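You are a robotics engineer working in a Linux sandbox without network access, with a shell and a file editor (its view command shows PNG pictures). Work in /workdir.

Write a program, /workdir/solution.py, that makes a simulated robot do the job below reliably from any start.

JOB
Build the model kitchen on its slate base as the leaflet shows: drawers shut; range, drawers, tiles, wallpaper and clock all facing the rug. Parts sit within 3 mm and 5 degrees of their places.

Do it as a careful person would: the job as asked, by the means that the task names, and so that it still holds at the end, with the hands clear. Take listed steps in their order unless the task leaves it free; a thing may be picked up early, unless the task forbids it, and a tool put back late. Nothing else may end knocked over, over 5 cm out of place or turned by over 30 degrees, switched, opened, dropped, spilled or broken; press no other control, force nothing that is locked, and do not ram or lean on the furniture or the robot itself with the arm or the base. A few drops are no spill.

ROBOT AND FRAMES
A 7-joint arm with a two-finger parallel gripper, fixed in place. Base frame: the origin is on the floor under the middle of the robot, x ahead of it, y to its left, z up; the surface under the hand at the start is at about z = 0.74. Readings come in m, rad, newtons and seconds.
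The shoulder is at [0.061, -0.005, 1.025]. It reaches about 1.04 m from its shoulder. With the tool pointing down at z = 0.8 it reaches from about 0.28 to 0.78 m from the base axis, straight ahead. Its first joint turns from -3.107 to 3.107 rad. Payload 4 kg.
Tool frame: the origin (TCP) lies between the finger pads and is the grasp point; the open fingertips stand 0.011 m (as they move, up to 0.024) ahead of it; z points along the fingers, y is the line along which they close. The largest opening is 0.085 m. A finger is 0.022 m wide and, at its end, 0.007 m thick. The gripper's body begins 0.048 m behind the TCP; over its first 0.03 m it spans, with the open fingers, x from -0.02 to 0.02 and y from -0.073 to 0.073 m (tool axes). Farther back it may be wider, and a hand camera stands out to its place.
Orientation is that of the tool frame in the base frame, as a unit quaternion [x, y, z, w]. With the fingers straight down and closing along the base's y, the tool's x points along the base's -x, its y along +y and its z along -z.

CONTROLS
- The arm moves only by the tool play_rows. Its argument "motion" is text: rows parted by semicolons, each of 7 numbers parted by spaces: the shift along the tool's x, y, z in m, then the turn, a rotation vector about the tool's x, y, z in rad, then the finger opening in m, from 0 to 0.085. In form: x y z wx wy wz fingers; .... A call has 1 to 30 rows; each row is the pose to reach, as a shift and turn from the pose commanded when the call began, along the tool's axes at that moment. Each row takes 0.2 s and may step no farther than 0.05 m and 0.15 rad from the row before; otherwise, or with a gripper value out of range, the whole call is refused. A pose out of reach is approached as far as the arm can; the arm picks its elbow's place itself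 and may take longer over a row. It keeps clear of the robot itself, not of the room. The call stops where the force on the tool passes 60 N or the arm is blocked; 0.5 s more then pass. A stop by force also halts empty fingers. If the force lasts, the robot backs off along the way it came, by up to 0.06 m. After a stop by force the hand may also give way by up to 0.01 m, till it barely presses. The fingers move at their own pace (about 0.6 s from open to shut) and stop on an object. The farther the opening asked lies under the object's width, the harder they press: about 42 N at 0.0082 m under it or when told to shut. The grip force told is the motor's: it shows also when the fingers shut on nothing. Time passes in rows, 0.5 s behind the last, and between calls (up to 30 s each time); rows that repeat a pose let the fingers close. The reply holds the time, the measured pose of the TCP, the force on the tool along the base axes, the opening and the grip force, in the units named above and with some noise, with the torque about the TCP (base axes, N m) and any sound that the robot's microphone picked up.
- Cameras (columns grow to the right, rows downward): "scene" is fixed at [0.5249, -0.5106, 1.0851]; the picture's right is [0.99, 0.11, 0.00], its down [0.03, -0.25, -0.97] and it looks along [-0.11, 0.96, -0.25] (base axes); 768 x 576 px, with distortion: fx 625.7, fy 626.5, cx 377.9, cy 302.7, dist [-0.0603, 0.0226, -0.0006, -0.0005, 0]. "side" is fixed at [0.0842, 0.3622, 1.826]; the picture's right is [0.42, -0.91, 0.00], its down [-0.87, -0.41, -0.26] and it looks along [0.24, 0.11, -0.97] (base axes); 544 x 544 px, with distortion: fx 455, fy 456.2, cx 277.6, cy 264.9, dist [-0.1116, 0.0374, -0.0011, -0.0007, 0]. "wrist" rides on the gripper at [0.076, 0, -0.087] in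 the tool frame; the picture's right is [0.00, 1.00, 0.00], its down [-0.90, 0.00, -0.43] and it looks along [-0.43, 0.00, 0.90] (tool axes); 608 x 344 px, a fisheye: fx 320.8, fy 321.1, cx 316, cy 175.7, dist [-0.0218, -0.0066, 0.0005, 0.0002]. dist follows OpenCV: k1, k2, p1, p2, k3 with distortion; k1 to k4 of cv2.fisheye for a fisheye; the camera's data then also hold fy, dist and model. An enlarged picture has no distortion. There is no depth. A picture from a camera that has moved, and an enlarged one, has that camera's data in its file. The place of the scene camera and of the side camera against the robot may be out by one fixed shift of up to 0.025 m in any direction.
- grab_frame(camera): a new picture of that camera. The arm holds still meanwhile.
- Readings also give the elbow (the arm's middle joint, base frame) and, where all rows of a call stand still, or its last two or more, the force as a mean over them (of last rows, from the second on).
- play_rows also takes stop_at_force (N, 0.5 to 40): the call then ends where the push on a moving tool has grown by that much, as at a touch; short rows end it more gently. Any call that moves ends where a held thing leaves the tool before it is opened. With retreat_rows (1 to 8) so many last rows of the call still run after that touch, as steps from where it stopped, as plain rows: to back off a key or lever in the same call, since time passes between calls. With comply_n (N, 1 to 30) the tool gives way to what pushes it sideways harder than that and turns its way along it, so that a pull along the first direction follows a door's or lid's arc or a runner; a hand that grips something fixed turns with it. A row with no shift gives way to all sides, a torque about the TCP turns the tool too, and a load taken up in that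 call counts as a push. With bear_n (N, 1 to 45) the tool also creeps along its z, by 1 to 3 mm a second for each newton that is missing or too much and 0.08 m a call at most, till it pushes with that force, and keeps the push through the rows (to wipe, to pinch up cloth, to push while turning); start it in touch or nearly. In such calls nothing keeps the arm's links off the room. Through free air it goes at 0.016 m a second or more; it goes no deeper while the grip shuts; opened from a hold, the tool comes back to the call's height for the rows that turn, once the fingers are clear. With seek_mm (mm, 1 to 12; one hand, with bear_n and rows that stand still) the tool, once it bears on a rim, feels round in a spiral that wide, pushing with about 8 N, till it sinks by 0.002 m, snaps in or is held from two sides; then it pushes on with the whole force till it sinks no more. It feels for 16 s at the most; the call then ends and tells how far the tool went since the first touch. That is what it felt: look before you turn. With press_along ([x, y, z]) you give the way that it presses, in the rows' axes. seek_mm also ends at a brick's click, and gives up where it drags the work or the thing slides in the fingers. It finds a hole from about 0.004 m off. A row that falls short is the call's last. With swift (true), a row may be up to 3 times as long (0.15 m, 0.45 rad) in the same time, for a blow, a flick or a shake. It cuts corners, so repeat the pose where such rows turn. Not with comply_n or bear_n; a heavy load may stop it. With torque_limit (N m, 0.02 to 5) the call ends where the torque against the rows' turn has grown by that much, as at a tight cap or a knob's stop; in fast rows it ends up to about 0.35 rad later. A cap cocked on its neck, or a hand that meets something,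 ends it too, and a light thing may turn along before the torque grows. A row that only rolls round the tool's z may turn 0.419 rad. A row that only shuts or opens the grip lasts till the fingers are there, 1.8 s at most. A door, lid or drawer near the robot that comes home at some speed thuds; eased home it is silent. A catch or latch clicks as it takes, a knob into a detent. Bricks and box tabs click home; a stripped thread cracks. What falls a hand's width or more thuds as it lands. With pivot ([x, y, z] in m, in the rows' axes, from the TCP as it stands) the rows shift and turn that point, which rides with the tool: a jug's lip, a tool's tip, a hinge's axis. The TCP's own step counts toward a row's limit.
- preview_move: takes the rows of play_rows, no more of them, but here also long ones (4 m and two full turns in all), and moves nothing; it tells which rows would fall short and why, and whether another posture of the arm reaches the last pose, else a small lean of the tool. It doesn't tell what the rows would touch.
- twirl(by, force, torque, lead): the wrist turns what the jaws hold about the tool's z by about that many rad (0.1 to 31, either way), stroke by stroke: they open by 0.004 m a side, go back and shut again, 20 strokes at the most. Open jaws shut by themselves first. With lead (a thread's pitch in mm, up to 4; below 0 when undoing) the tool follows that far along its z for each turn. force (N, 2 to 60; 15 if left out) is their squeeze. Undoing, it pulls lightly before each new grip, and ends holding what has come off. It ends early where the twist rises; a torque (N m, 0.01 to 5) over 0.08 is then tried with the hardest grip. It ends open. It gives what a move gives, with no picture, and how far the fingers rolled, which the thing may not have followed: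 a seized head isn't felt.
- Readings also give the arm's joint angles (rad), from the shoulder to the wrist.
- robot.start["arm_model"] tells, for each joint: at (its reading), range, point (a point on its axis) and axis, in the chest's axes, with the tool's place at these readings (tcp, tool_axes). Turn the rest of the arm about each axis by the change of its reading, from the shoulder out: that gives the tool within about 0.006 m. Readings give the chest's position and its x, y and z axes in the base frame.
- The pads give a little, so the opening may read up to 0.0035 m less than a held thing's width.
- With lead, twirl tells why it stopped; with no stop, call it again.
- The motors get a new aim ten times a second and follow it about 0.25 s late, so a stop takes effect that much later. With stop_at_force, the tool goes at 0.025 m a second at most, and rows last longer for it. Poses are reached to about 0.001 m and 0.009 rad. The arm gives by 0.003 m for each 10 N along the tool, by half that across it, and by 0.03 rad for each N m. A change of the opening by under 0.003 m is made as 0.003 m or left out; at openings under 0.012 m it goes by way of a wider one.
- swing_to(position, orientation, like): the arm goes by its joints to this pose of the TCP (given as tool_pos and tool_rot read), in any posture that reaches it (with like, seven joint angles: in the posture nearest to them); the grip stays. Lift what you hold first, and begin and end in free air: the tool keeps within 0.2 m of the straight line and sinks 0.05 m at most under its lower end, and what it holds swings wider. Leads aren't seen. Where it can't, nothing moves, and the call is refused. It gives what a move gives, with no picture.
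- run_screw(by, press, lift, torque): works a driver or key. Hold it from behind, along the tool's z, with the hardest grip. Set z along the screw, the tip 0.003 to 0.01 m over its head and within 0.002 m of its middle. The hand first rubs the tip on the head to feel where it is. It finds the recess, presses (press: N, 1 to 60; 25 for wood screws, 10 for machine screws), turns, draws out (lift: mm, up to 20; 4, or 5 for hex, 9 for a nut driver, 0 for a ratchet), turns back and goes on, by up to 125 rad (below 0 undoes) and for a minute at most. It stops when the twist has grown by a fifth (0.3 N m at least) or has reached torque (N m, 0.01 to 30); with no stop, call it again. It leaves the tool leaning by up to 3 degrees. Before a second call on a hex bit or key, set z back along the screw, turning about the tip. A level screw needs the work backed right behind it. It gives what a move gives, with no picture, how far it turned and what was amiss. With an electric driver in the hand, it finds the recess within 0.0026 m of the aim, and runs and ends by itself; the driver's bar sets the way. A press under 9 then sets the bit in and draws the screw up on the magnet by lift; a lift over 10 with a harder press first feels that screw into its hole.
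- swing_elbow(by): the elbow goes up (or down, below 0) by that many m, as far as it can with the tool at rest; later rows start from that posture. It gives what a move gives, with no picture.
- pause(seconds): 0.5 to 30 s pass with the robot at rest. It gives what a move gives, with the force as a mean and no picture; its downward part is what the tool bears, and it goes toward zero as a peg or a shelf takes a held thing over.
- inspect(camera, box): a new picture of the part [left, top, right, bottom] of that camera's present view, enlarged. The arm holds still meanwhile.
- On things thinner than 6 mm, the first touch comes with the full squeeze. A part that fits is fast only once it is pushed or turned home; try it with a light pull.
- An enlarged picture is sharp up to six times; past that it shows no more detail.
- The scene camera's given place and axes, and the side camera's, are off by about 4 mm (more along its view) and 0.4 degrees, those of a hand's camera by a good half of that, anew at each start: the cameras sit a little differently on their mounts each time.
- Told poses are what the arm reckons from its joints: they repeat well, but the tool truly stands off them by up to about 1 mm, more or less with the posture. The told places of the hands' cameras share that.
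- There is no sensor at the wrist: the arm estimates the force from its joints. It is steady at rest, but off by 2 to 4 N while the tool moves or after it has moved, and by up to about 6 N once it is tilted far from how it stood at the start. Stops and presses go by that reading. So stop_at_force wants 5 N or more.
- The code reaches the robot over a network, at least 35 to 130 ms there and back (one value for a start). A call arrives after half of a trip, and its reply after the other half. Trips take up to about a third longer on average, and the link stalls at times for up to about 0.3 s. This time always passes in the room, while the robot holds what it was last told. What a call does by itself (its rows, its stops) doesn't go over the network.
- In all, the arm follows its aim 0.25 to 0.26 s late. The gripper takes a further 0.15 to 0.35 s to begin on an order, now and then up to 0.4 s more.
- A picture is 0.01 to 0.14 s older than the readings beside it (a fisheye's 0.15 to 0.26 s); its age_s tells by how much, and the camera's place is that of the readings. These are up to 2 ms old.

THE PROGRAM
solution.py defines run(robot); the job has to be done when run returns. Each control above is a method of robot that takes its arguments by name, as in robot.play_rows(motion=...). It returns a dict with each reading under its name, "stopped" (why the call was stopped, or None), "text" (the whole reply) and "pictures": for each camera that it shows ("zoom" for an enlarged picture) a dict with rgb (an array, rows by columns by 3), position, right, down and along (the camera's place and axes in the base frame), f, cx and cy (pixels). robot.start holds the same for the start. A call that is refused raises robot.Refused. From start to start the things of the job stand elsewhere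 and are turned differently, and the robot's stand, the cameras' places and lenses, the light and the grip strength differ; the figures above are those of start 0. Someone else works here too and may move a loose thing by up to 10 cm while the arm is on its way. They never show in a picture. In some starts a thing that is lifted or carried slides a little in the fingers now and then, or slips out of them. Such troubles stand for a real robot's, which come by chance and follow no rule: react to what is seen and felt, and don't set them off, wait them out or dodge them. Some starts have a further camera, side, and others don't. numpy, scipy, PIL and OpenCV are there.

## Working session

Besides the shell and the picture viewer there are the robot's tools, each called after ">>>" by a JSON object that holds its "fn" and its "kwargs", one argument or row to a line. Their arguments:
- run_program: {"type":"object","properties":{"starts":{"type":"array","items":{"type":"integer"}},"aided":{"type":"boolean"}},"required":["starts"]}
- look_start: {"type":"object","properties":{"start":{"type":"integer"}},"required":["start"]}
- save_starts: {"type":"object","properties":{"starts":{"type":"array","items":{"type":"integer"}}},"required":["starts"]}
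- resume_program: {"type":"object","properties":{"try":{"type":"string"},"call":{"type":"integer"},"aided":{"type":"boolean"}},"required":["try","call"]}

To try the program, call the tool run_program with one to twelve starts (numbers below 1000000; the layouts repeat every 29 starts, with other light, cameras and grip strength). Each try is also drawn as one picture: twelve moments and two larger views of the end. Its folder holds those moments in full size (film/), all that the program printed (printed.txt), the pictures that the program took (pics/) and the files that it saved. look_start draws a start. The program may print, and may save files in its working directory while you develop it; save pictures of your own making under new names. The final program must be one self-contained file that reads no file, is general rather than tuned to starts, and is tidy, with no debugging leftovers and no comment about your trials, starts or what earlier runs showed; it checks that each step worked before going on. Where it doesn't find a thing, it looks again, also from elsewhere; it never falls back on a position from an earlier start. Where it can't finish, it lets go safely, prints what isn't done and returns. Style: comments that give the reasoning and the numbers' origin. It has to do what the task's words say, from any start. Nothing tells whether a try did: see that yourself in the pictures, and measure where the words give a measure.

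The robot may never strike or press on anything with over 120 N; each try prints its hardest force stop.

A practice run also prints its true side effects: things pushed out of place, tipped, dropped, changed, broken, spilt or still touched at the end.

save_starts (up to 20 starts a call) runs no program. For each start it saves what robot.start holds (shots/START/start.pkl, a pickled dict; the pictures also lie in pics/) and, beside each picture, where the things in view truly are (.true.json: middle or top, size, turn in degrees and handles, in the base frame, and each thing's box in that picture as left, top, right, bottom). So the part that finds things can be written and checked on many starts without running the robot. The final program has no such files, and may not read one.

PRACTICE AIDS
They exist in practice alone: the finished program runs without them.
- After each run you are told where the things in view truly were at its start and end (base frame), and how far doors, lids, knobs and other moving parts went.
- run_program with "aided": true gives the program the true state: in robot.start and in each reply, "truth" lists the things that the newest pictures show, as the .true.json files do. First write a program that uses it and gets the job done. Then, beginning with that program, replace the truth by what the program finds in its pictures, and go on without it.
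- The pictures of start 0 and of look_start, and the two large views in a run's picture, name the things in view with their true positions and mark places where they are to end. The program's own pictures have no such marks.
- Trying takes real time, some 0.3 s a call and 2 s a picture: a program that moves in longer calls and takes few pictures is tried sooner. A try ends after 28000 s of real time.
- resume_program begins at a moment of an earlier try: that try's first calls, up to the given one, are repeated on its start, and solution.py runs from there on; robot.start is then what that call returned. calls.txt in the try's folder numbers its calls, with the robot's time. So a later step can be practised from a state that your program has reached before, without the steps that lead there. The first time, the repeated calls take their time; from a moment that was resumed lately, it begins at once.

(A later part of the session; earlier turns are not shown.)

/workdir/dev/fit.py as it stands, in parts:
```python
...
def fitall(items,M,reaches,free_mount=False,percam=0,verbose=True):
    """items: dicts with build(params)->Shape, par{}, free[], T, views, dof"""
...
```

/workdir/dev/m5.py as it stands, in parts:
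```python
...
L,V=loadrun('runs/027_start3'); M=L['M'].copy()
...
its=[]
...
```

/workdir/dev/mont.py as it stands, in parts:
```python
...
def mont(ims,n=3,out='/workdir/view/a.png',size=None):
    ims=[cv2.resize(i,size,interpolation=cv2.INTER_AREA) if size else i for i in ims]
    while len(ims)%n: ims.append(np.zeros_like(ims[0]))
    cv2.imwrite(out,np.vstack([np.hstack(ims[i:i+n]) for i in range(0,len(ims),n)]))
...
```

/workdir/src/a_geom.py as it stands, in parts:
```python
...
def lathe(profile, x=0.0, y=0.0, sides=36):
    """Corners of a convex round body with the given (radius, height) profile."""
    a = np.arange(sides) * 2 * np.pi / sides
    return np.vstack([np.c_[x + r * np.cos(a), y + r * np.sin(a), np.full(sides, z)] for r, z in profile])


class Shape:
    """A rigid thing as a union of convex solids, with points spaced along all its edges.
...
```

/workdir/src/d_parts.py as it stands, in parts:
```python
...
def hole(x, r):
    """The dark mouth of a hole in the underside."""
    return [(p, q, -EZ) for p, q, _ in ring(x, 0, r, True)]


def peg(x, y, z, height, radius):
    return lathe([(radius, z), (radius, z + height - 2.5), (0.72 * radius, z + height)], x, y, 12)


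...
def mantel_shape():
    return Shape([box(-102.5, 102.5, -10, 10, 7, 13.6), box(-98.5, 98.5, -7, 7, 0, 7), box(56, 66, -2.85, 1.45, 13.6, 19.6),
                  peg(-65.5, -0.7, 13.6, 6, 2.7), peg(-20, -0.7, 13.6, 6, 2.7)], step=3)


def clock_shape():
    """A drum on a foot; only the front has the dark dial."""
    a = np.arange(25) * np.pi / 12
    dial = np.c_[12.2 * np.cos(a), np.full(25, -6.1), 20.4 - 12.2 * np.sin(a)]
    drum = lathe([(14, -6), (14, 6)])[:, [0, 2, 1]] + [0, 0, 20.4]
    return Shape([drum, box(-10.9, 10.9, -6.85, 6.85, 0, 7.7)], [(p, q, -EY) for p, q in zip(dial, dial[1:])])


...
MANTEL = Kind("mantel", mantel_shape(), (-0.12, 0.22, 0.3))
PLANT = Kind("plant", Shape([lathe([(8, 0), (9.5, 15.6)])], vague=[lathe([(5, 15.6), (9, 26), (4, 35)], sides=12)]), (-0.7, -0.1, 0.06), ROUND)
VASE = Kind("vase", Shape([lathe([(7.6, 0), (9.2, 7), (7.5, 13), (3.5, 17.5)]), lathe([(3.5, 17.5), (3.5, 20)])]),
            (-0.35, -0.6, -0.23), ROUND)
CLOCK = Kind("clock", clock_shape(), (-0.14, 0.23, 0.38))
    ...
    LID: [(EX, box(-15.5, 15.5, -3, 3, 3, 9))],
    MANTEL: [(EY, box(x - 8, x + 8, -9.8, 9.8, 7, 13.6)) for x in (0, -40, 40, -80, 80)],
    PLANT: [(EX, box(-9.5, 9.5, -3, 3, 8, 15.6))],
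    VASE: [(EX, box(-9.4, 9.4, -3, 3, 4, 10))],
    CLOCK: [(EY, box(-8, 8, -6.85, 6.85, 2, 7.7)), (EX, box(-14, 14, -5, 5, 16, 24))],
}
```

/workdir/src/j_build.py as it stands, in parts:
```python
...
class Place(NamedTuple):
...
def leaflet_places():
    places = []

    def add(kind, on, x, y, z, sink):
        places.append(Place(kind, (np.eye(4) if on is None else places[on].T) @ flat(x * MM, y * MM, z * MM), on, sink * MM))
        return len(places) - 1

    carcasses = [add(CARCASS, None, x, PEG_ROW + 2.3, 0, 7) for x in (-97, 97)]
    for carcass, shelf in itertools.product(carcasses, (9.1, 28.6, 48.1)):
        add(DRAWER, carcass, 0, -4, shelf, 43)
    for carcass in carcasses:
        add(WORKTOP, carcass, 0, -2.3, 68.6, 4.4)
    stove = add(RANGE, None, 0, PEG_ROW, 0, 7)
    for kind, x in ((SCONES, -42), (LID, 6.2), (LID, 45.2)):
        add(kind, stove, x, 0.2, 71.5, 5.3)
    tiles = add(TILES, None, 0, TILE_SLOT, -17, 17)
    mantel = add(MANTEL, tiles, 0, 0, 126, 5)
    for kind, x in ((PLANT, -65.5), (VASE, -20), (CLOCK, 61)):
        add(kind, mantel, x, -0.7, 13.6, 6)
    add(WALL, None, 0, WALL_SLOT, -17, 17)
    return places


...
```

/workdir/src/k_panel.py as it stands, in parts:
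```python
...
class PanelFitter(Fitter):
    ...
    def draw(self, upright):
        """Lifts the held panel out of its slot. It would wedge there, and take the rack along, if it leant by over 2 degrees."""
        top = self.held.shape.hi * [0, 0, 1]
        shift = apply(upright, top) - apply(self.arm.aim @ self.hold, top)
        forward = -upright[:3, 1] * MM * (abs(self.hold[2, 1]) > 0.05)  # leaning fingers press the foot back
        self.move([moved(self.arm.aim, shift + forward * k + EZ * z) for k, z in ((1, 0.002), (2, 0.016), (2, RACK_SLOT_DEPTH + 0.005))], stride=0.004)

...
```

```bash
cd /workdir && cat src/k_panel.py src/l_job.py dev/head.py dev/r.sh dev/l.sh dev/lib.py dev/v.py dev/my.py dev/m5.py
```

```text
# ---------------------------------------------------------------- the two panels

RACK_TOP, RACK_SLOT_DEPTH, MIDDLE_BAR = 24 * MM, 19 * MM, 21 * MM
# The camera is 76 mm off the pads. Gripped this near to its end, a panel shows it that end down to the foot.
FROM_END = {TILES: 55 * MM, WALL: 40 * MM}
NIP_FROM_END, NIP = 60 * MM, 5.5 * MM
PANEL_ROOM = 9 * MM  # by which the fingers open wider than a panel


def panel_grasp(kind, side, from_end, depth, skew=0.0):
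    """The tool's pose on a panel's top edge, near the end on that side, and the gap that the panel fills.

    Fingers that lean forward by `skew` touch it with just the front pad's tip and along the back of its top.
    """
    length, half, height = kind.shape.hi
    lean, width = turn(EX * skew), 2 * half * np.cos(skew) + depth * np.sin(skew)
    tip = np.array([side * (length - from_end), -half, height - depth]) + lean @ EY * width / 2
    R = lean @ np.c_[side * EX, -side * EY, -EZ]
    return pose(tip - R[:, 2] * fingertip(width), R), width


def nip_depth(kind, skew):
    """The depth at which the back pad overlaps the panel by NIP."""
    return (NIP + 2 * kind.shape.hi[1] * np.sin(skew)) / np.cos(skew)


def about(X, w):
    """A turn about that point."""
    return pose(X, turn(w)) @ pose(-np.asarray(X))


class PanelFitter(Fitter):
    """Draws the panels from their rack and sets them into the base."""

    def fits_hand(self, poses, opening, panel):
        return all(joints(T) is not None for T in poses) and self.world.clearance([(hand(opening), T) for T in poses], 0.004, [panel]) > 2.5 * MM

    def fit_racked(self, panel, views, reaches=CLOSE_FIT):
        """Measures the rack and a panel in it, which may lean either way in its slot."""
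        rack = self.world.all(RACK)[0]
        fit = self.fit(rack, views, rise=0, reaches=reaches)
        if fit.share > SEEN and fit.length > 0.15:
            panel.T, rack.T = fit.T @ inv(rack.T) @ panel.T, fit.T
        fit = refine(panel.shape, panel.T, views, reaches, (3 * MM, MM, 0, 0.02, 0, 0.01), self.world.bodies(panel))
        log(f"  racked#{len(SAVED) - 1} {fit.share:.2f} {fit.length / MM:.0f}", (inv(rack.T) @ fit.T)[:3, 3] / MM, turn_of(inv(rack.T) @ fit.T) / DEG)  # DEV
        SAVED[-1].setdefault("fits", []).append((panel.kind.name, fit.T))  # DEV
        if fit.share < SEEN:
            raise Lost(panel, "has been moved")
        panel.T = fit.T

    def end_view(self):
        """A picture of the held panel's end, from its top to its foot."""
        length, _, height = self.held.shape.hi
        return self.arm.picture(apply(self.arm.tool @ self.hold, (np.sign(self.hold[0, 0]) * (length - 0.015), 0, 0.75 * height)), 0.04)

    def measure_panel(self, holds, slack):
        """Finds the held panel's pose in the fingers, starting from the best of these guesses."""
        view = self.end_view()
        if self.arm.opening < self.held.shape.hi[1]:
            raise Trouble(f"the {self.held.kind.name} has slipped out of the fingers")
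        top = pose(self.held.shape.hi * [0, 0, 1] + EX * apply(inv(self.hold), np.zeros(3))[0])
        shape = transformed(self.held.shape, inv(top))  # it turns about where it is held
        fit = max((refine(shape, view.tool @ T @ top, [view], (2.5, 1.5, 1, 0.7, 0.5, 0.5), slack, self.world.bodies()) for T in holds),
                  key=lambda fit: fit.share)
        D = inv(self.hold @ top) @ inv(view.tool) @ fit.T  # DEV
        log(f"  panel#{len(SAVED) - 1} {fit.share:.2f} {fit.length / MM:.0f}", D[:3, 3] / MM, turn_of(D) / DEG, round(self.arm.opening / MM, 1))  # DEV
        SAVED[-1].setdefault("fits", []).append((self.held.kind.name, fit.T @ inv(top)))  # DEV
        if fit.share < SEEN:
            raise Trouble(f"the {self.held.kind.name} does not show in the fingers")
        self.hold = inv(view.tool) @ fit.T @ inv(top)

    def check_panel(self):
        twists = [spin(EY * a * DEG) @ self.hold for a in (0, -2, 2, -4, 4, -6, 6, -9, 9)]
        self.measure_panel(twists, (MM, 0.3 * MM, MM, 0.01, 0.03, 0.005))

    def pinch(self, panel, G, width, squeeze):
        """Comes down on the racked panel along the fingers, looks again, and grips it."""
        self.arm.grip = width + PANEL_ROOM
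        views = []
        self.go(panel.T @ G @ pose(EZ * -0.06))
        for back in (0.035, 0.0):
            views.append(self.picture(apply(panel.T, G[:3, 3] + 0.03 * (G[:3, 0] - EZ)), 0.07))
            self.fit_racked(panel, views)
            self.enter(panel.T @ G @ pose(EZ * -back), **({} if back else {"stop_at_force": TOUCH}))
        self.grip_panel(panel, G, width, squeeze)

    def grip_panel(self, panel, G, width, squeeze):
        self.arm.set_grip(width - squeeze)
        log("  gripped", round(self.arm.opening / MM, 1), width / MM, self.arm.reply["grasp_force"], self.arm.force)  # DEV
        if self.arm.opening < width - 2.5 * MM:
            raise Lost(panel, "is not in the fingers")
        self.world.things.remove(panel)
        self.held, self.hold, self.way_back = panel, inv(G), []

    def draw(self, upright):
        """Lifts the held panel out of its slot. It would wedge there, and take the rack along, if it leant by over 2 degrees."""
        top = self.held.shape.hi * [0, 0, 1]
        shift = apply(upright, top) - apply(self.arm.aim @ self.hold, top)
        forward = -upright[:3, 1] * MM * (abs(self.hold[2, 1]) > 0.05)  # leaning fingers press the foot back
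        self.move([moved(self.arm.aim, shift + forward * k + EZ * z) for k, z in ((1, 0.002), (2, 0.016), (2, RACK_SLOT_DEPTH + 0.005))], stride=0.004)

    def stand_out(self, panel, upright, side, depth):
        """Gets a panel into a deep grip that fingers parallel to it cannot get to in the rack.

        Leaning fingers twist it the more the deeper they grip. So they only nip its edge, lift it onto
        the rack's middle bar, and slide down it there while it leans on the front one.
        """
        kind, rack = panel.kind, self.world.all(RACK)[0]
        for lean in np.arange(8, 45) * DEG:
            G, width = panel_grasp(kind, side, NIP_FROM_END, nip_depth(kind, lean), lean)
            T = panel.T @ G
            if self.fits_hand([T @ pose(EZ * -0.06), T, moved(T, EZ * 0.03)], width + PANEL_ROOM, panel):
                break
        else:
            raise Trouble(f"no way to take the {kind.name}")
        log("  nip", side, lean / DEG)  # DEV
        self.pinch(panel, G, width, 4 * MM)
        self.draw(upright)
        top = apply(inv(self.hold), EZ * fingertip(width))
        self.measure_panel([self.hold @ about(top, EX * swing) for swing in np.arange(-0.03, lean + 0.05, 0.03)], (MM, MM, MM, 0.05, 0.02, 0.005))
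        now = inv(rack.T) @ self.arm.tool @ self.hold
        first = max(np.arcsin(now[2, 1]), 10 * DEG)
        skew = np.arcsin(abs(self.hold[2, 1]))

        def standing(tilt):
            return rack.T @ flat(now[0, 3], MIDDLE_BAR, RACK_TOP) @ spin(EX * tilt) @ pose(EY * kind.shape.hi[1])

        G, width = panel_grasp(kind, side, FROM_END[kind], depth)
        for last in np.arange(first, 45 * DEG, DEG):
            if self.fits_hand([standing(last) @ G, moved(standing(last) @ G, EZ * 0.015)], width + PANEL_ROOM, panel):
                break
        log("  stand", first / DEG, skew / DEG, last / DEG)  # DEV
        self.steer(moved(standing(first), EZ * 4 * MM), stride=0.01)
        self.lower(standing(first))
        self.release(self.arm.opening + PANEL_ROOM)
        way = [standing(first + s * (last - first))
               @ panel_grasp(kind, side, NIP_FROM_END + s * (FROM_END[kind] - NIP_FROM_END),
                             nip_depth(kind, skew) + np.sqrt(s) * (depth - nip_depth(kind, skew)), (1 - s) * skew)[0] for s in np.linspace(0.1, 1, 10)]
        self.move(way)
        self.grip_panel(panel, G, width, SQUEEZE)
        self.measure_panel([self.hold, inv(self.arm.tool) @ standing(last)], (2 * MM, 0.3 * MM, 0.5 * MM, 0.01, 0.005, 0.005))
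        self.move([moved(self.arm.aim, EZ * 0.012)])

    def fetch_panel(self, place):
        kind, rack, target = place.kind, self.world.all(RACK)[0], self.target(place)
        panel = self.world.all(kind)[0]
        self.arm.tag = "panel"  # DEV
        self.arm.grip = WIDE_OPEN
        X = apply(panel.T, 0.6 * kind.shape.hi * EZ)
        self.fit_racked(panel, self.looks((around(X, 0.04), 0.33, EZ + panel.T[:3, :3] @ (side, -0.9, 0), 0.17, [panel]) for side in (-0.5, 0.5)),
                        (5, 4, 3) + CLOSE_FIT)
        upright = rack.T @ pose((inv(rack.T) @ panel.T)[0, 3] * EX + IN_RACK[kind][:3, 3])
        # The end nearer to the robot first; the deeper the grip, the more it can slide before the panel is lost.
        sides = sorted((1, -1), key=lambda side: polar(moved(upright, side * 0.05 * upright[:3, 0]))[1])
        for side, depth in itertools.product(sides, np.arange(32, 15, -4) * MM):
            G, width = panel_grasp(kind, side, FROM_END[kind], depth)
            if self.fits_hand([target @ G, moved(target @ G, EZ * 0.05)], width + PANEL_ROOM, panel):
                break
        else:
            raise Trouble(f"no way to set the {kind.name} in")
        log("plan", kind.name, side, depth)  # DEV
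        if self.fits_hand([panel.T @ G, moved(panel.T @ G, EZ * 0.06)], width + PANEL_ROOM, panel):
            self.pinch(panel, G, width, SQUEEZE)
            self.measure_panel([self.hold], (2 * MM, 0.3 * MM, 0.5 * MM, 0.01, 0.005, 0.005))
            self.draw(upright)
        else:
            self.stand_out(panel, upright, side, depth)
        return panel

    def slot_in(self, place):
        panel, views = self.held, []
        corner = np.sign(self.hold[0, 0]) * panel.shape.hi * EX
        self.arm.tag = "slot"  # DEV

        def at(height, behind=0.0, twist=DEG):
            """The corner that the camera sees goes first, and the slot then guides the rest."""
            return self.target(place) @ flat(0, behind, place.sink + height) @ about(corner, EY * twist * np.sign(corner[0]))

        self.go(at(0.01, 0.012) @ inv(self.hold), TABLE + 0.01)
        for height, behind in ((0.008, 0.005), (0.003, 0.0), (None, None)):
            self.check_panel()
            views.append(self.picture(apply(self.target(place), 0.7 * corner + EZ * place.sink), 0.09))
            self.shift(self.base, self.fit(self.base, views, rise=0).T)
            if height:
                self.steer(at(height, behind))
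            log("  corner", apply(inv(self.target(place)) @ self.arm.tool @ self.hold, corner) / MM - corner / MM, turn_of(inv(self.target(place)) @ self.arm.tool @ self.hold) / DEG)  # DEV
        snap(self, panel.kind.name[:4] + "0", self.target(place)[:3, 3] + EZ * 0.05)  # DEV
        for k, (height, twist) in enumerate(((-0.004, DEG), (-0.008, DEG), (-0.010, 0))):
            left = self.lower(at(height, twist=twist))
            snap(self, panel.kind.name[:4] + str(k + 1), self.target(place)[:3, 3] + EZ * 0.05)  # DEV
            if left > 2 * MM:
                raise Trouble(f"the {panel.kind.name} missed its slot")
        self.arm.follow([moved(self.arm.aim, EZ * -0.02)], stride=0.003, stop_at_force=TOUCH)  # DEV
        log("  bottom", self.error(self.target(place)) / MM, self.arm.force)  # DEV
        self.release(2 * panel.shape.hi[1] + PANEL_ROOM)
        self.withdraw(panel, panel.T)


# ---------------------------------------------------------------- the whole job

class Builder(PanelFitter):
    """Builds the kitchen, one place after the other."""

    def build(self, number):
        place = PLACES[number]
        log(f"=== {number} {place.kind.name}")  # DEV
        if place.kind in IN_RACK:
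            thing = self.fetch_panel(place)
            self.slot_in(place)
        else:
            plan, thing = self.fetch(place), self.held
            (self.slide_in if place.kind is DRAWER else self.seat)(place, plan)
        thing.place = number
        D = inv(self.base.T @ place.T) @ thing.T
        log(f"BUILT {number} {place.kind.name}", D[:3, 3] / MM, round(yaw_of(D) / DEG, 1))  # DEV

    def recover(self, trouble):
        """Gets the hand empty and clear again, and finds what has got away."""
        self.arm.tag = "recover"  # DEV
        self.arm.pause()
        if self.held and self.arm.opening < self.arm.grip + 3 * MM:
            trouble, self.held = Lost(self.held, "fell", True), None
            trouble.thing.T = self.arm.tool @ self.hold
            log("DROPPED", trouble.thing.kind.name, "at", apply(inv(self.base.T), trouble.thing.centre) / MM)  # DEV
        if not self.held and self.arm.opening > self.arm.grip + 3 * MM:
            self.arm.set_grip(self.arm.opening + 8 * MM)
        self.back_out()
        if self.held:
            self.put_aside()
        self.arm.grip = WIDE_OPEN if self.arm.aim[2, 3] > self.floor else self.arm.grip
        self.move([moved(self.arm.aim, EZ * max(self.floor + 0.03 - self.arm.aim[2, 3], 0))])
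        self.arm.set_grip(WIDE_OPEN)
        if isinstance(trouble, Lost):
            if trouble.thing in self.world.things:
                self.world.things.remove(trouble.thing)
            self.recover_from(trouble.thing.kind, trouble.thing.centre, trouble.fallen)

    def complete(self, number):
        trouble = None
        for _ in range(6):
            try:
                if trouble:
                    self.recover(trouble)
                return self.build(number)
            except Trouble as new:
                log("TROUBLE", new)  # DEV
                trouble = new
        raise Trouble("too many tries")
exec(open('/workdir/dev/lib.py').read())
START=int(os.getcwd().split('start')[-1]); LOG=open('log.txt','w'); ROBOT=[]
def log(*a):
    print(f"[{ROBOT[0].arm.reply['time_s']:.0f}]" if ROBOT else '',*a,file=LOG,flush=True)
def dump(b):
    pickle.dump(dict(pics=SAVED,M=b.arm.mount,B=b.base and b.base.T,things=[(t.kind.name,t.T,t.place) for t in b.world.things],fences=b.world.fences,tones=b.table_tones),open('log.pkl','wb'))
NAME={'model unit carcass':CARCASS,'model drawer':DRAWER,'model worktop':WORKTOP,'model range':RANGE,'model scone board':SCONES,'model hotplate lid':LID,'model tile panel':TILES,'model wallpaper wall':WALL}
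def compare(b):
    out=[]
    for t in truth(START):
        k=NAME[t['name']]; c=np.array(t['centre'][:2]); m=min(b.world.all(k),key=lambda x:np.linalg.norm(x.centre[:2]-c),default=None)
        if m is None: out.append(k.name[:4]+' MISSING'); continue
        d=np.linalg.norm(m.centre[:2]-c)/MM; a=wrap((yaw_of(m.T)-t['yaw']*DEG)*k.turns)/max(k.turns,1)/DEG
        if d>2.5 or abs(a)>2: out.append(f"{k.name[:4]} {d:.1f}mm {a:.0f}deg")
    log('COMPARE',out)
class Counted:
    """counts calls so that checkpoints can be resumed"""
    def __init__(s,r,n=0): s.r=r; s.n=n; s.start=r.start; s.Refused=r.Refused
    def __getattr__(s,k):
        f=getattr(s.r,k)
        def g(**kw):
            s.n+=1; return f(**kw)
        return g
KINDS={k.name:k for k in list(globals().values()) if isinstance(k,Kind)}
def checkpoint(b,name):
    a=b.arm; th=b.world.things
    st=dict(n=b.robot.n,things=[(t.kind.name,{k:v for k,v in t.__dict__.items() if k not in('kind','shape','support')},th.index(t.support) if getattr(t,'support',None) else None) for t in th],fences=b.world.fences,table=b.world.table,
            arm={k:getattr(a,k) for k in('lens','mount','offset','aim','grip','reply')},start=b.robot.start,
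            b={k:v for k,v in b.__dict__.items() if k not in('robot','arm','world','base','held','trace')})
    pickle.dump(st,open(f'cp_{name}.pkl','wb')); log('CHECKPOINT',name,b.robot.n)
def restore(cls,robot,path):
    st=pickle.load(open('/workdir/runs/'+path,'rb')); r=Counted(robot,st['n']); r.start=st['start']; b=cls(r); ROBOT.append(b)
    b.arm.__dict__.update(st['arm']); b.arm.note(st['arm']['reply']); b.__dict__.update(st['b']); b.world.fences=st['fences']; b.world.table=st.get('table',st['b'].get('table'))
    for n,d,_ in st['things']:
        t=b.world.add(KINDS.get(n) or Kind("scene camera", Shape([box(-80, 80, -80, 80, -350, 80)], step=20)),None); t.__dict__.update(d)
    for t,(_,_,k) in zip(b.world.things,st['things']):
        if k is not None: t.support=b.world.things[k]
    b.base=b.world.all(BASE)[0]
    return b
def snap(b,name,X,half=0.16,cam='scene'):
    p=b.robot.start['pictures'][cam]; d=X-p['position']; z=d@p['along']
    u=np.array([d@p['right'],d@p['down']])/z*p['f']+[p['cx'],p['cy']]; s=half/z*p['f']; W=np.array(p['rgb'].shape[1::-1])
    u=np.clip(u,s,W-s); r=b.robot.inspect(camera=cam,box=[int(v) for v in (*(u-s),*(u+s))])
    cv2.imwrite(f'my_{name}.png',r['pictures']['zoom']['rgb'][...,::-1])
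#!/bin/bash
# short report of runs NNN
for d in /workdir/runs/$1_*; do echo "--- $(basename $d): $(grep -c BUILT $d/log.txt) built; $(grep COMPARE $d/log.txt | cut -d' ' -f2-)"; grep -E "TROUBLE|DROPPED|SLID|UNFOLD|Error|Trouble:|stage|missing \['" $d/log.txt | sed -n '/TROUBLE\|UNFOLD\|SLID\|stage\|missing\|Error\|Trouble:/,$p' | sed 's/np.float64//g; s/array//g' | cut -c1-${2:-200}; done
#!/bin/bash
sed 's/np.float64//g; s/array//g' /workdir/runs/$1/log.txt | grep -v "REPLY out of reach\|  elbow\|  sides\|  rivals" | cut -c1-${2:-170}
import sys,pickle,glob,time,json,os,traceback
SAVED=[]; NOTE=[]; KNOWN={'time_s','tool_pos','tool_rot','wrist_force','ft_torque','opening','grasp_force','joint angles','elbow','chest position','chest axes','text','pictures','stopped','arm_model','truth','mean force',"joints allow a turn about the tool's z of"}
log=print
for _f in sorted(glob.glob('/workdir/src/[a-z]_*.py')): exec(compile(open(_f).read(),_f,'exec'))
sys.path.insert(0,'/workdir/dev')
from mont import mont
np.set_printoptions(precision=2,suppress=True,linewidth=180)
def loadrun(d,M=None):
    L=pickle.load(open(d+'/log.pkl','rb')); M=np.eye(4) if M is None else M; V=[]
    for l in L['pics']: v=View(l['pic'],M,l['opening']); v.tag=l['tag']; V.append(v)
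    return L,V
def untone(t):
    m,a,b=t[...,0],t[...,1]/1.5,t[...,2]; g=m-(a-b)/3
    return np.clip(np.exp(np.stack([g-b,g,g+a],-1))-12,0,255).astype(np.uint8)
def bright(im): return (255*(im/255.)**0.75).astype(np.uint8)
def draw(v,items,crop=True,size=608,m=20,dot=14):
    lo=np.zeros(2); hi=v.size*1.
    if crop:
        us=np.vstack([v.project(apply(T,s.corners)) for s,T in items]); lo=np.maximum(us.min(0)-m,0); hi=np.minimum(us.max(0)+m,v.size)
    k=size/max(max(hi-lo),10)
    im=bright(cv2.warpAffine(v.rgb[...,::-1],np.array([[k,0,-k*lo[0]],[0,k,-k*lo[1]]]),(size,size),flags=cv2.INTER_CUBIC)).copy()
    for n,(s,T) in enumerate(items):
        i=v.outline(s,T,items[:n]+items[n+1:])
        for u in (v.project(apply(T,s.p[i]))-lo)*k: cv2.circle(im,(int(u[0]*16),int(u[1]*16)),dot,(0,0,255),-1,cv2.LINE_AA,4)
    return im
def truth(s):
    th={}
    for f in glob.glob(f'/workdir/shots/{s%29}/pics/*.true.json'):
        for t in json.load(open(f))['things']: th[(t['name'],*t['centre'])]=t
    return list(th.values())
# usage: v.py rundir idx...   montage of saved views with their fits; no idx: list
exec(open('/workdir/dev/lib.py').read())
K={k.name:k for k in list(globals().values()) if isinstance(k,Kind)}
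d='runs/'+sys.argv[1]; L=pickle.load(open(d+'/log.pkl','rb')); P=L['pics']
if len(sys.argv)==2:
    print(' '.join(f"{i}:{l['tag'][:5]}"+(','+l['fits'][-1][0][:4] if 'fits' in l else '') for i,l in enumerate(P))); sys.exit()
ims=[]; plain='p' in sys.argv[2:]; idx=[int(a) for a in sys.argv[2:] if a!='p']
for i in idx:
    l=P[i]; v=View(l['pic'],L['M'],l['opening']); items={} if plain else {n:(K[n].shape,T) for n,T in l.get('fits',[])}
    im=draw(v,list(items.values()),crop=False,size=500 if len(idx)>4 else 700,dot=12); cv2.putText(im,f"{i} {l['tag']}",(5,20),0,.6,(0,0,255),2); ims.append(im)
mont(ims,3 if len(idx)>4 else 2)
import cv2,sys,glob
sys.path.insert(0,'/workdir/dev')
from mont import mont
n=sys.argv[2:]; s=500 if len(n)>4 else 700
mont([cv2.resize(cv2.imread(f'/workdir/runs/{sys.argv[1]}/my_{k}.png'),(s,s),interpolation=cv2.INTER_AREA) for k in n],3 if len(n)>4 else 2)
exec(open('/workdir/dev/fit.py').read())
L,V=loadrun('runs/027_start3'); M=L['M'].copy()
for v in V: v.mount=M
T0={l['fits'][0][0]:l['fits'][0][1] for l in L['pics']}
def vase(r0,r1,z1,r2,z2,r3,z3): return Shape([lathe([(r0,0),(r1,z1),(r2,z2)]),lathe([(r2,z2),(r3,z3)])],step=1)
def plant(r0,r1,h): return Shape([lathe([(r0,0),(r1,h)])],vague=[lathe([(5,h),(9,26),(4,35)],sides=12)],step=1)
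def clock(r,t,zc,fx,fy,fz,rd):
    a=np.arange(25)*np.pi/12; dial=np.c_[rd*np.cos(a),np.full(25,-t-.1),zc-rd*np.sin(a)]
    return Shape([lathe([(r,-t),(r,t)])[:,[0,2,1]]+[0,0,zc],box(-fx,fx,-fy,fy,0,fz)],[(p,q,-EY) for p,q in zip(dial,dial[1:])],step=1)
def mantel(L,w,z0,z1,l2,w2,y2,bx,by,bl,bw,bh,p1,p2,py,ph,pr,pt):
    pg=lambda x: lathe([(pr,z1),(pr,z1+ph-2.5),(pt,z1+ph)],x,py,12)
    return Shape([box(-L,L,-w,w,z0,z1),box(-l2,l2,y2-w2,y2+w2,0,z0),box(bx-bl,bx+bl,by-bw,by+bw,z1,z1+bh),pg(p1),pg(p2)],step=1)
its=[]
for b,n,par,dof in ((vase,'vase',dict(r0=6.8,r1=9.5,z1=9,r2=4,z2=19,r3=3.5,z3=21.5),[0,1]),(plant,'plant',dict(r0=8,r1=9.5,h=15.6),[0,1]),(clock,'clock',dict(r=14,t=6,zc=20.4,fx=10.9,fy=6.85,fz=7.7,rd=12.2),[0,1,5]),
  (mantel,'mantel',dict(L=102.5,w=10,z0=11.5,z1=14.6,l2=99.5,w2=8,y2=0,bx=61,by=0,bl=5,bw=2.3,bh=6,p1=-65.5,p2=-20,py=0,ph=6,pr=2.7,pt=1.6),[0,1,5])):
    its.append(dict(build=b,par=par,free=list(par),T=T0[n],views=[v for k,v in enumerate(V) if v.tag==n and k!=14],dof=dof))
fitall(its,M,(2,1.5,1.5,1,1,0.7,0.7,0.5,0.5,0.4),percam=30)
print([np.round(v.off/MM,1) for v in V if hasattr(v,'off')])
mont([draw(V[k],[(it['shape'],it['T'])],size=500,dot=12) for it,k in ((its[0],4),(its[0],6),(its[1],1),(its[2],10),(its[3],17),(its[3],18))],3)
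```

View /workdir/start0/pics/000_scene.png

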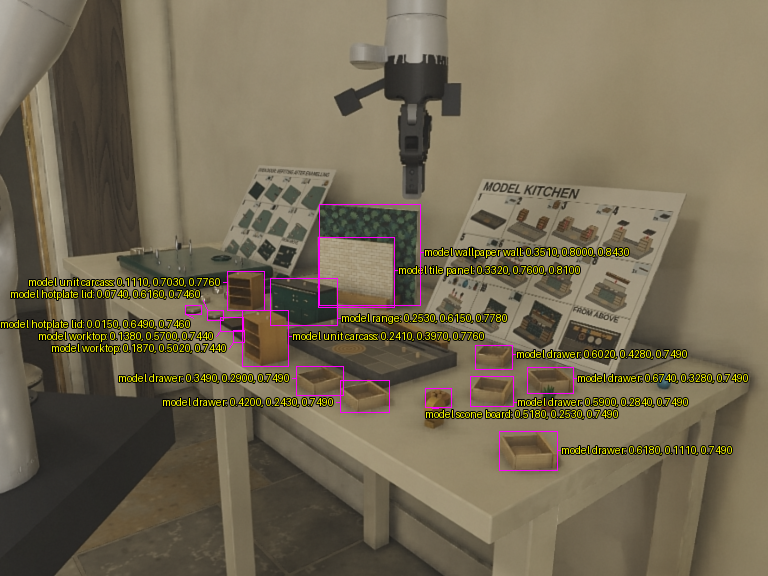

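```bash
cd /workdir && cat dev/fit.py && python3 - <<'E'
import re
s=open('dev/m5.py').read()
s=s.replace("def vase(r0,r1,z1,r2,z2,r3,z3): return Shape([lathe([(r0,0),(r1,z1),(r2,z2)]),lathe([(r2,z2),(r3,z3)])],step=1)",
"def vase(r0,r1,r2,r3,r4,r5,z5,r6,z6): return Shape([lathe([(r0,0),(r1,3.5),(r2,7.5),(r3,11.5),(r4,15),(r5,z5)]),lathe([(r5,z5),(r6,z6)])],step=1)")
s=s.replace("dict(r0=6.8,r1=9.5,z1=9,r2=4,z2=19,r3=3.5,z3=21.5)","dict(r0=6.8,r1=8.8,r2=9.5,r3=9.0,r4=7,r5=3.8,z5=18.5,r6=3.6,z6=21.5)")
open('dev/m5.py','w').write(s)
E
python3 dev/m5.py 2>&1 | tail -12 | cut -c1-400
```

```text
exec(open('/workdir/dev/lib.py').read())
from scipy.spatial import cKDTree
def fitall(items,M,reaches,free_mount=False,percam=0,verbose=True):
    """items: dicts with build(params)->Shape, par{}, free[], T, views, dof"""
    for reach in reaches:
        cols=0
        for it in items: it['c']=cols; cols+=len(it['dof'])+len(it['free'])
        mc=cols; cols+=6*free_mount
        vs=list({id(v):v for it in items for v in it['views']}.values()); vc={id(v):cols+3*k for k,v in enumerate(vs)}
        if percam: cols+=3*len(vs)
        JJ=[];rr=[];ww=[]
        for it in items:
            s=it['shape']=it['build'](**it['par']); T=it['T']; tree=None; dP=[]
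            for k in it['free']:
                s2=it['build'](**{**it['par'],k:it['par'][k]+0.01})
                j=cKDTree(np.c_[s2.p,unit(s2.span)**2*.001,(s2.n1+s2.n2)*.001]).query(np.c_[s.p,unit(s.span)**2*.001,(s.n1+s.n2)*.001])[1]
                d=(s2.p[j]-s.p)/0.01; e=unit(s.span); d-=e*np.sum(d*e,1)[:,None]; d[np.linalg.norm(d,axis=1)>0.005]=0; dP.append(d)
            for v in it['views']:
                i,X,n,r,w,l=v.match(s,T,reach*MM)
                J=np.zeros((len(i),cols)); c=it['c']
                J[:,c:c+len(it['dof'])]=np.c_[n,np.cross(X-T[:3,3],n)][:,it['dof']]
                for k,d in enumerate(dP): J[:,c+len(it['dof'])+k]=np.sum((d[i]@T[:3,:3].T)*n,1)
                if free_mount: J[:,mc:mc+6]=-np.c_[n@v.camera[:3,:3],np.cross(X-v.eye,n)@v.camera[:3,:3]]
                if percam: J[:,vc[id(v)]:vc[id(v)]+3]=-n
                JJ.append(J);rr.append(r);ww.append(w*l/MM/2)
        J=np.vstack(JJ);r=np.concatenate(rr);w0=np.concatenate(ww); x=np.zeros(cols)
        pri=np.full(cols,1e-9); x0=np.zeros(cols)
        if percam:
            for v in vs: pri[vc[id(v)]:vc[id(v)]+3]=percam; x0[vc[id(v)]:vc[id(v)]+3]=-getattr(v,'off',np.zeros(3))
        for k in range(6):
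            w=w0*tukey(r-J@x,reach*MM*(1.3-0.12*k)); x=np.linalg.solve(J.T@(J*w[:,None])+np.diag(pri),J.T@(w*r)+pri*x0)
        for it in items:
            c=it['c']; d=np.zeros(6); d[it['dof']]=x[c:c+len(it['dof'])]
            it['T']=pose(it['T'][:3,3]+d[:3],turn(d[3:])@it['T'][:3,:3])
            for k,nm in enumerate(it['free']): it['par'][nm]+=float(np.clip(x[c+len(it['dof'])+k],-reach,reach))
        if free_mount: M[:]=M@pose(x[mc:mc+3],turn(x[mc+3:mc+6]))
        if percam:
            for v in vs: d=x[vc[id(v)]:vc[id(v)]+3]; v.off=getattr(v,'off',np.zeros(3))+d; v.told[:3,3]+=d
    if verbose:
        print('rms',np.sqrt(np.sum(w*(r-J@x)**2)/w.sum())/MM,'inl',w.sum()/w0.sum(),'mount',M[:3,3]/MM,turn_of(M)/DEG)
        for it in items: it['shape']=it['build'](**it['par']); print(it['build'].__name__,it['T'][:3,3]/MM,round(yaw_of(it['T'])/DEG,2),{k:round(v,2) for k,v in it['par'].items() if k in it['free']})
def grid(h,s,hz=0):
    g=spaced(h,s); return np.array([(x,y,z) for x in g for y in g for z in (spaced(hz,s) if hz else [0])])
def coarse(shape,T,views,h=0.012,yaws=(0,),step=0.001):
    sh=grid(h,step); ps=[T@spin(EZ*a*DEG) for a in yaws]; sc=search(shape,ps,sh,views,step)
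    k,j=np.unravel_index(sc.argmax(),sc.shape); return moved(ps[k],sh[j]),sc.max()

def calrun(d):
    M=np.eye(4); L,V=loadrun(d,M); B=flat(*L['B'][:2,3],TABLE+BASE_HEIGHT,yaw_of(L['B']))
    M[:],B,n=calibrate(base_shape(),B,[v for v in V if v.tag in('cal','find')]); return V,M,B,n
rms 0.07009298363055101 inl 0.7448861800297193 mount [ 0.17  0.94 -3.04] [ 0.02 -0.04  0.14]
vase [704.32 238.19 740.  ] 0.0 {'r0': 6.84, 'r1': 8.76, 'r2': 9.38, 'r3': 8.96, 'r4': 8.89, 'r5': 3.93, 'z5': 17.25, 'r6': 3.53, 'z6': 20.99}
plant [647.64 225.03 740.  ] -0.0 {'r0': 7.91, 'r1': 9.51, 'h': 15.79}
clock [651.15 275.9  740.  ] 123.92 {'r': 14.13, 't': 5.93, 'zc': 20.9, 'fx': 10.89, 'fy': 6.83, 'fz': 8.16, 'rd': 11.96}
mantel [508.44 404.9  740.  ] -46.7 {'L': 100.96, 'w': 9.87, 'z0': 14.04, 'z1': 17.31, 'l2': 98.9, 'w2': 7.46, 'y2': -0.03, 'bx': 60.25, 'by': -0.06, 'bl': 5.03, 'bw': 2.31, 'bh': 4.89, 'p1': -64.86, 'p2': -19.69, 'py': -0.01, 'ph': 5.39, 'pr': 2.74, 'pt': 1.69}
[array([-0., -0.,  0.]), array([ 0., -0., -0.]), array([0., 0., 0.]), array([ 0.,  0., -0.]), array([ 0., -0.,  0.]), array([-0., -0., -0.]), array([-0.,  0., -0.]), array([-0., -0., -0.]), array([0.1, 0. , 0. ]), array([-0., -0.,  0.]), array([-0.,  0., -0.]), array([0.1, 0.1, 0. ]), array([-0.,  0., -0.]), array([-0., -0., -0.]), array([-0., -0.,  0.]), array([-0. , -0.1,  0. ]), array([ 0.,  0.
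```

View /workdir/view/a.png

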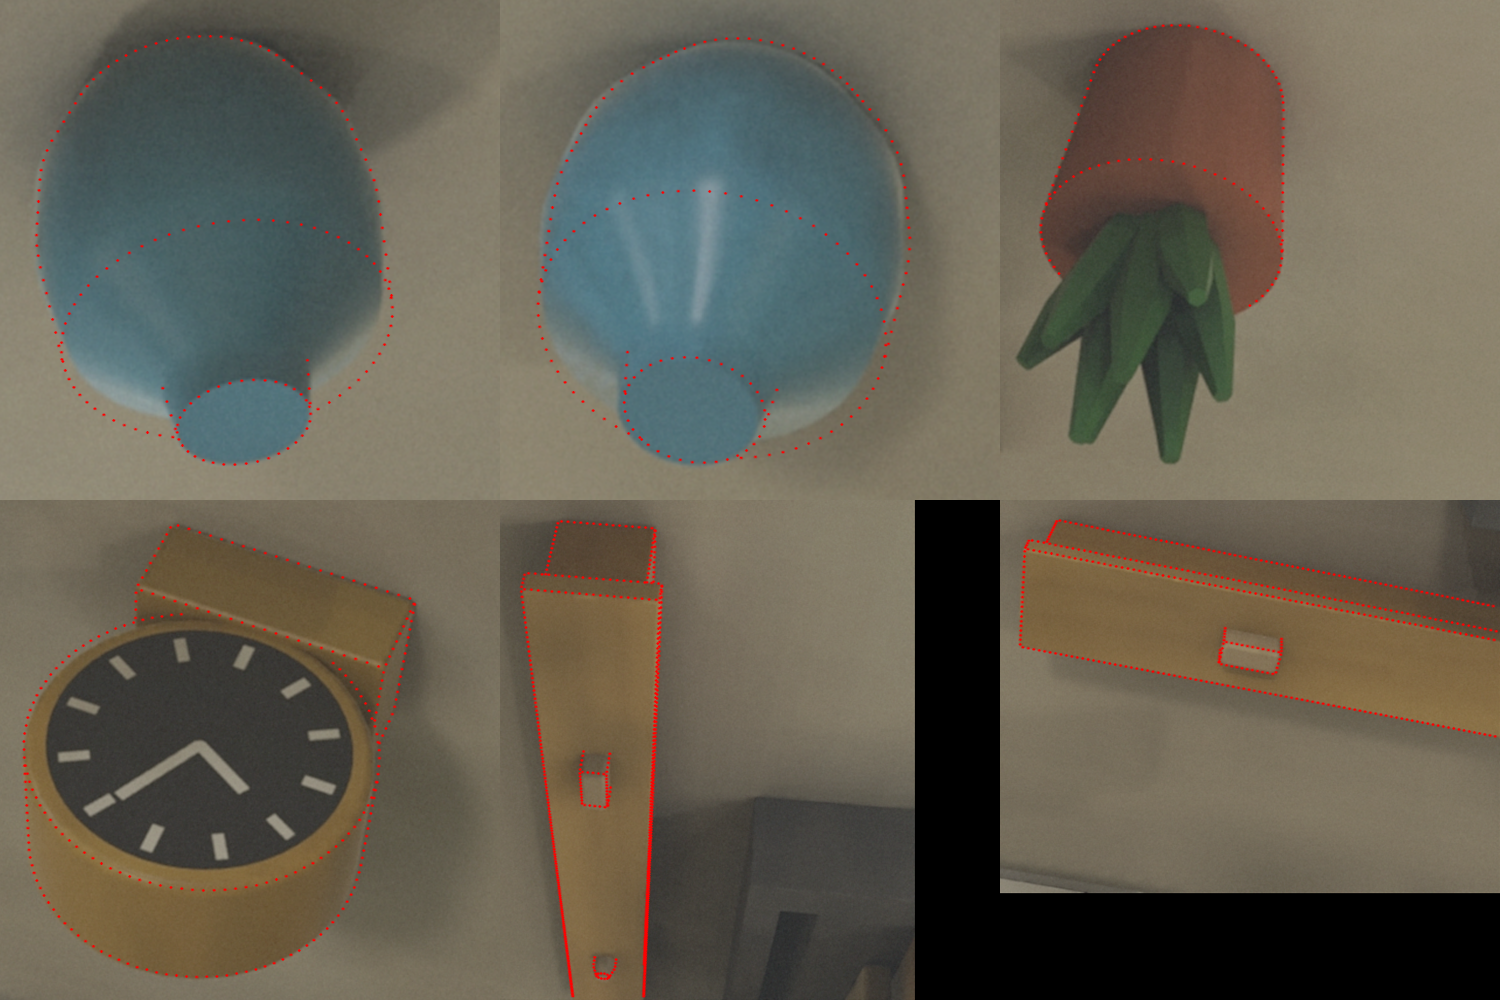

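```bash
cd /workdir && python3 - <<'E'
s=open('dev/m5.py').read()
s=s.replace("def vase(r0,r1,r2,r3,r4,r5,z5,r6,z6): return Shape([lathe([(r0,0),(r1,3.5),(r2,7.5),(r3,11.5),(r4,15),(r5,z5)]),lathe([(r5,z5),(r6,z6)])],step=1)",
"def vase(r0,r1,z1,r2,z2,r5,z5,z6): return Shape([lathe([(r0,0),(r1,z1),(r2,z2),(r5,z5)]),lathe([(r5,z5),(r5,z6)])],step=1)")
s=s.replace("dict(r0=6.8,r1=8.8,r2=9.5,r3=9.0,r4=7,r5=3.8,z5=18.5,r6=3.6,z6=21.5)","dict(r0=6.9,r1=9.4,z1=5.5,r2=9.0,z2=12,r5=3.6,z5=18,z6=21)")
s=s.replace("(2,1.5,1.5,1,1,0.7,0.7,0.5,0.5,0.4)","(1,1,0.7,0.7,0.5,0.5,0.4,0.4,0.4)")
s=s[:s.index("print([np.round")]+"mont([draw(V[k],[(its[0]['shape'],its[0]['T'])],size=500,dot=12) for k in range(len(V)) if V[k].tag=='vase'],3)\n"
s=s.replace("fitall(its,M","fitall(its[:1],M")
open('dev/m7.py','w').write(s)
E
python3 dev/m7.py 2>&1 | tail -12 | cut -c1-400
```

```text
rms 0.07942841108542172 inl 0.6730591674185649 mount [ 0.17  0.94 -3.04] [ 0.02 -0.04  0.14]
vase [704.33 238.21 740.  ] 0.0 {'r0': 6.85, 'r1': 9.13, 'z1': 4.16, 'r2': 9.27, 'z2': 11.05, 'r5': 3.54, 'z5': 18.35, 'z6': 20.99}
```

View /workdir/view/a.png

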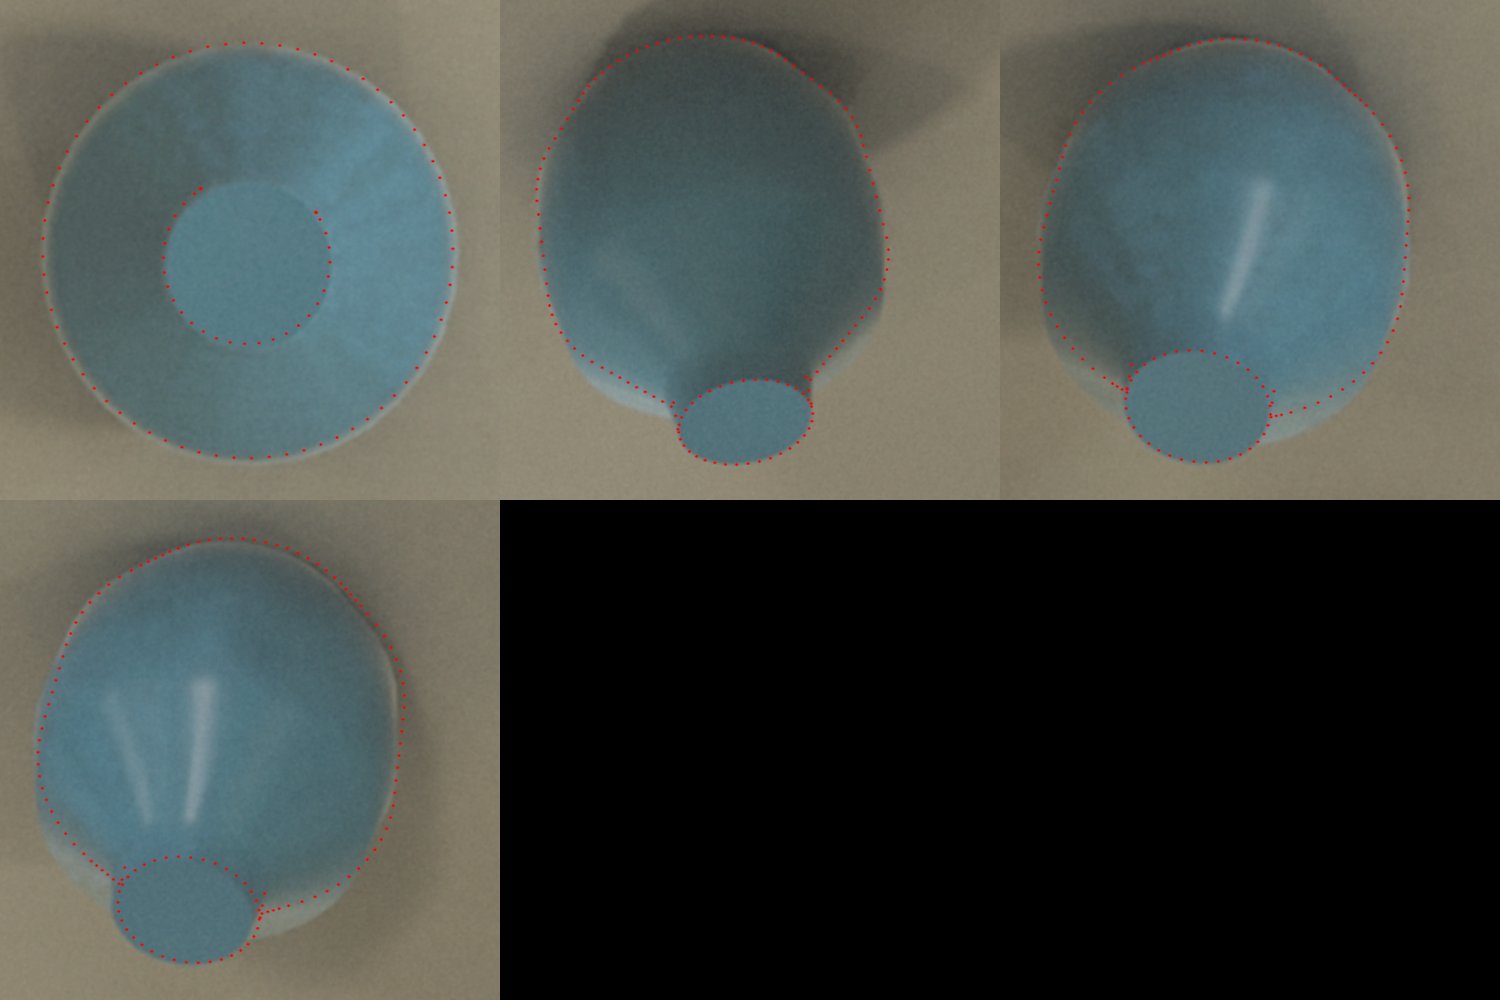

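```bash
cd /workdir && python3 - <<'E'
import re
def sub(f,a,b):
    s=open(f).read(); assert s.count(a)==1,(f,a,s.count(a)); open(f,'w').write(s.replace(a,b))
f='src/d_parts.py'
sub(f,'''    return Shape([box(-102.5, 102.5, -10, 10, 7, 13.6), box(-98.5, 98.5, -7, 7, 0, 7), box(56, 66, -2.85, 1.45, 13.6, 19.6),
                  peg(-65.5, -0.7, 13.6, 6, 2.7), peg(-20, -0.7, 13.6, 6, 2.7)], step=3)''',
'''    return Shape([box(-101, 101, -9.9, 9.9, 14, 17.3), box(-99, 99, -7.5, 7.5, 0, 14), box(55.2, 65.2, -2.3, 2.3, 17.3, 22.2),
                  peg(-64.9, 0, 17.3, 5.4, 2.7), peg(-19.7, 0, 17.3, 5.4, 2.7)], step=3)''')
sub(f,'''12.2 * np.cos(a), np.full(25, -6.1), 20.4 - 12.2 * np.sin(a)]
    drum = lathe([(14, -6), (14, 6)])[:, [0, 2, 1]] + [0, 0, 20.4]
    return Shape([drum, box(-10.9, 10.9, -6.85, 6.85, 0, 7.7)]''','''12 * np.cos(a), np.full(25, -6), 20.9 - 12 * np.sin(a)]
    drum = lathe([(14.1, -5.9), (14.1, 5.9)])[:, [0, 2, 1]] + [0, 0, 20.9]
    return Shape([drum, box(-10.9, 10.9, -6.85, 6.85, 0, 8.2)]''')
sub(f,'lathe([(8, 0), (9.5, 15.6)])], vague=[lathe([(5, 15.6), (9, 26), (4, 35)], sides=12)]','lathe([(7.9, 0), (9.5, 15.8)])], hole(0, 3.3), vague=[lathe([(5, 15.8), (9, 26), (4, 35)], sides=12)]')
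sub(f,'''Shape([lathe([(7.6, 0), (9.2, 7), (7.5, 13), (3.5, 17.5)]), lathe([(3.5, 17.5), (3.5, 20)])]),''','''Shape([lathe([(6.9, 0), (9.4, 5), (9.1, 12.3), (3.55, 18.3)]), lathe([(3.55, 18.3), (3.55, 21)])], hole(0, 3.3)),''')
sub(f,'box(x - 8, x + 8, -9.8, 9.8, 7, 13.6)) for x in (0, -40, 40, -80, 80)]','box(x - 8, x + 8, -9.9, 9.9, 14, 17.3)) for x in (0, -40, 40, -80, 80)]')
sub(f,'box(-9.5, 9.5, -3, 3, 8, 15.6)','box(-9.5, 9.5, -3, 3, 8, 15.8)')
sub(f,'box(-9.4, 9.4, -3, 3, 4, 10)','box(-9.4, 9.4, -3, 3, 4, 12)')
sub(f,'box(-8, 8, -6.85, 6.85, 2, 7.7)), (EX, box(-14, 14, -5, 5, 16, 24))','box(-8, 8, -6.85, 6.85, 2, 8.2)), (EX, box(-14.1, 14.1, -5, 5, 17, 25))')
f='src/j_build.py'
sub(f,'''    mantel = add(MANTEL, tiles, 0, 0, 126, 5)
    for kind, x in ((PLANT, -65.5), (VASE, -20), (CLOCK, 61)):
        add(kind, mantel, x, -0.7, 13.6, 6)''','''    mantel = add(MANTEL, tiles, 0, 0, 120, 10)
    for kind, x, sink in ((PLANT, -64.9, 5.4), (VASE, -19.7, 5.4), (CLOCK, 60.2, 4.9)):
        add(kind, mantel, x, 0, 17.3, sink)''')
E
grep -n "PINCHES\|depth = np" src/h_grasp.py
```

```text
22:    for number, (axis, block) in enumerate(pinches or PINCHES[kind]):
36:            depth = np.full(len(aside), z.max() + 3 * MM)
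40:                depth = np.minimum(depth, (room + aside * ux - (openings[-1] / 2 + PAD_THICKNESS) * abs(uy)) / -uz)
```

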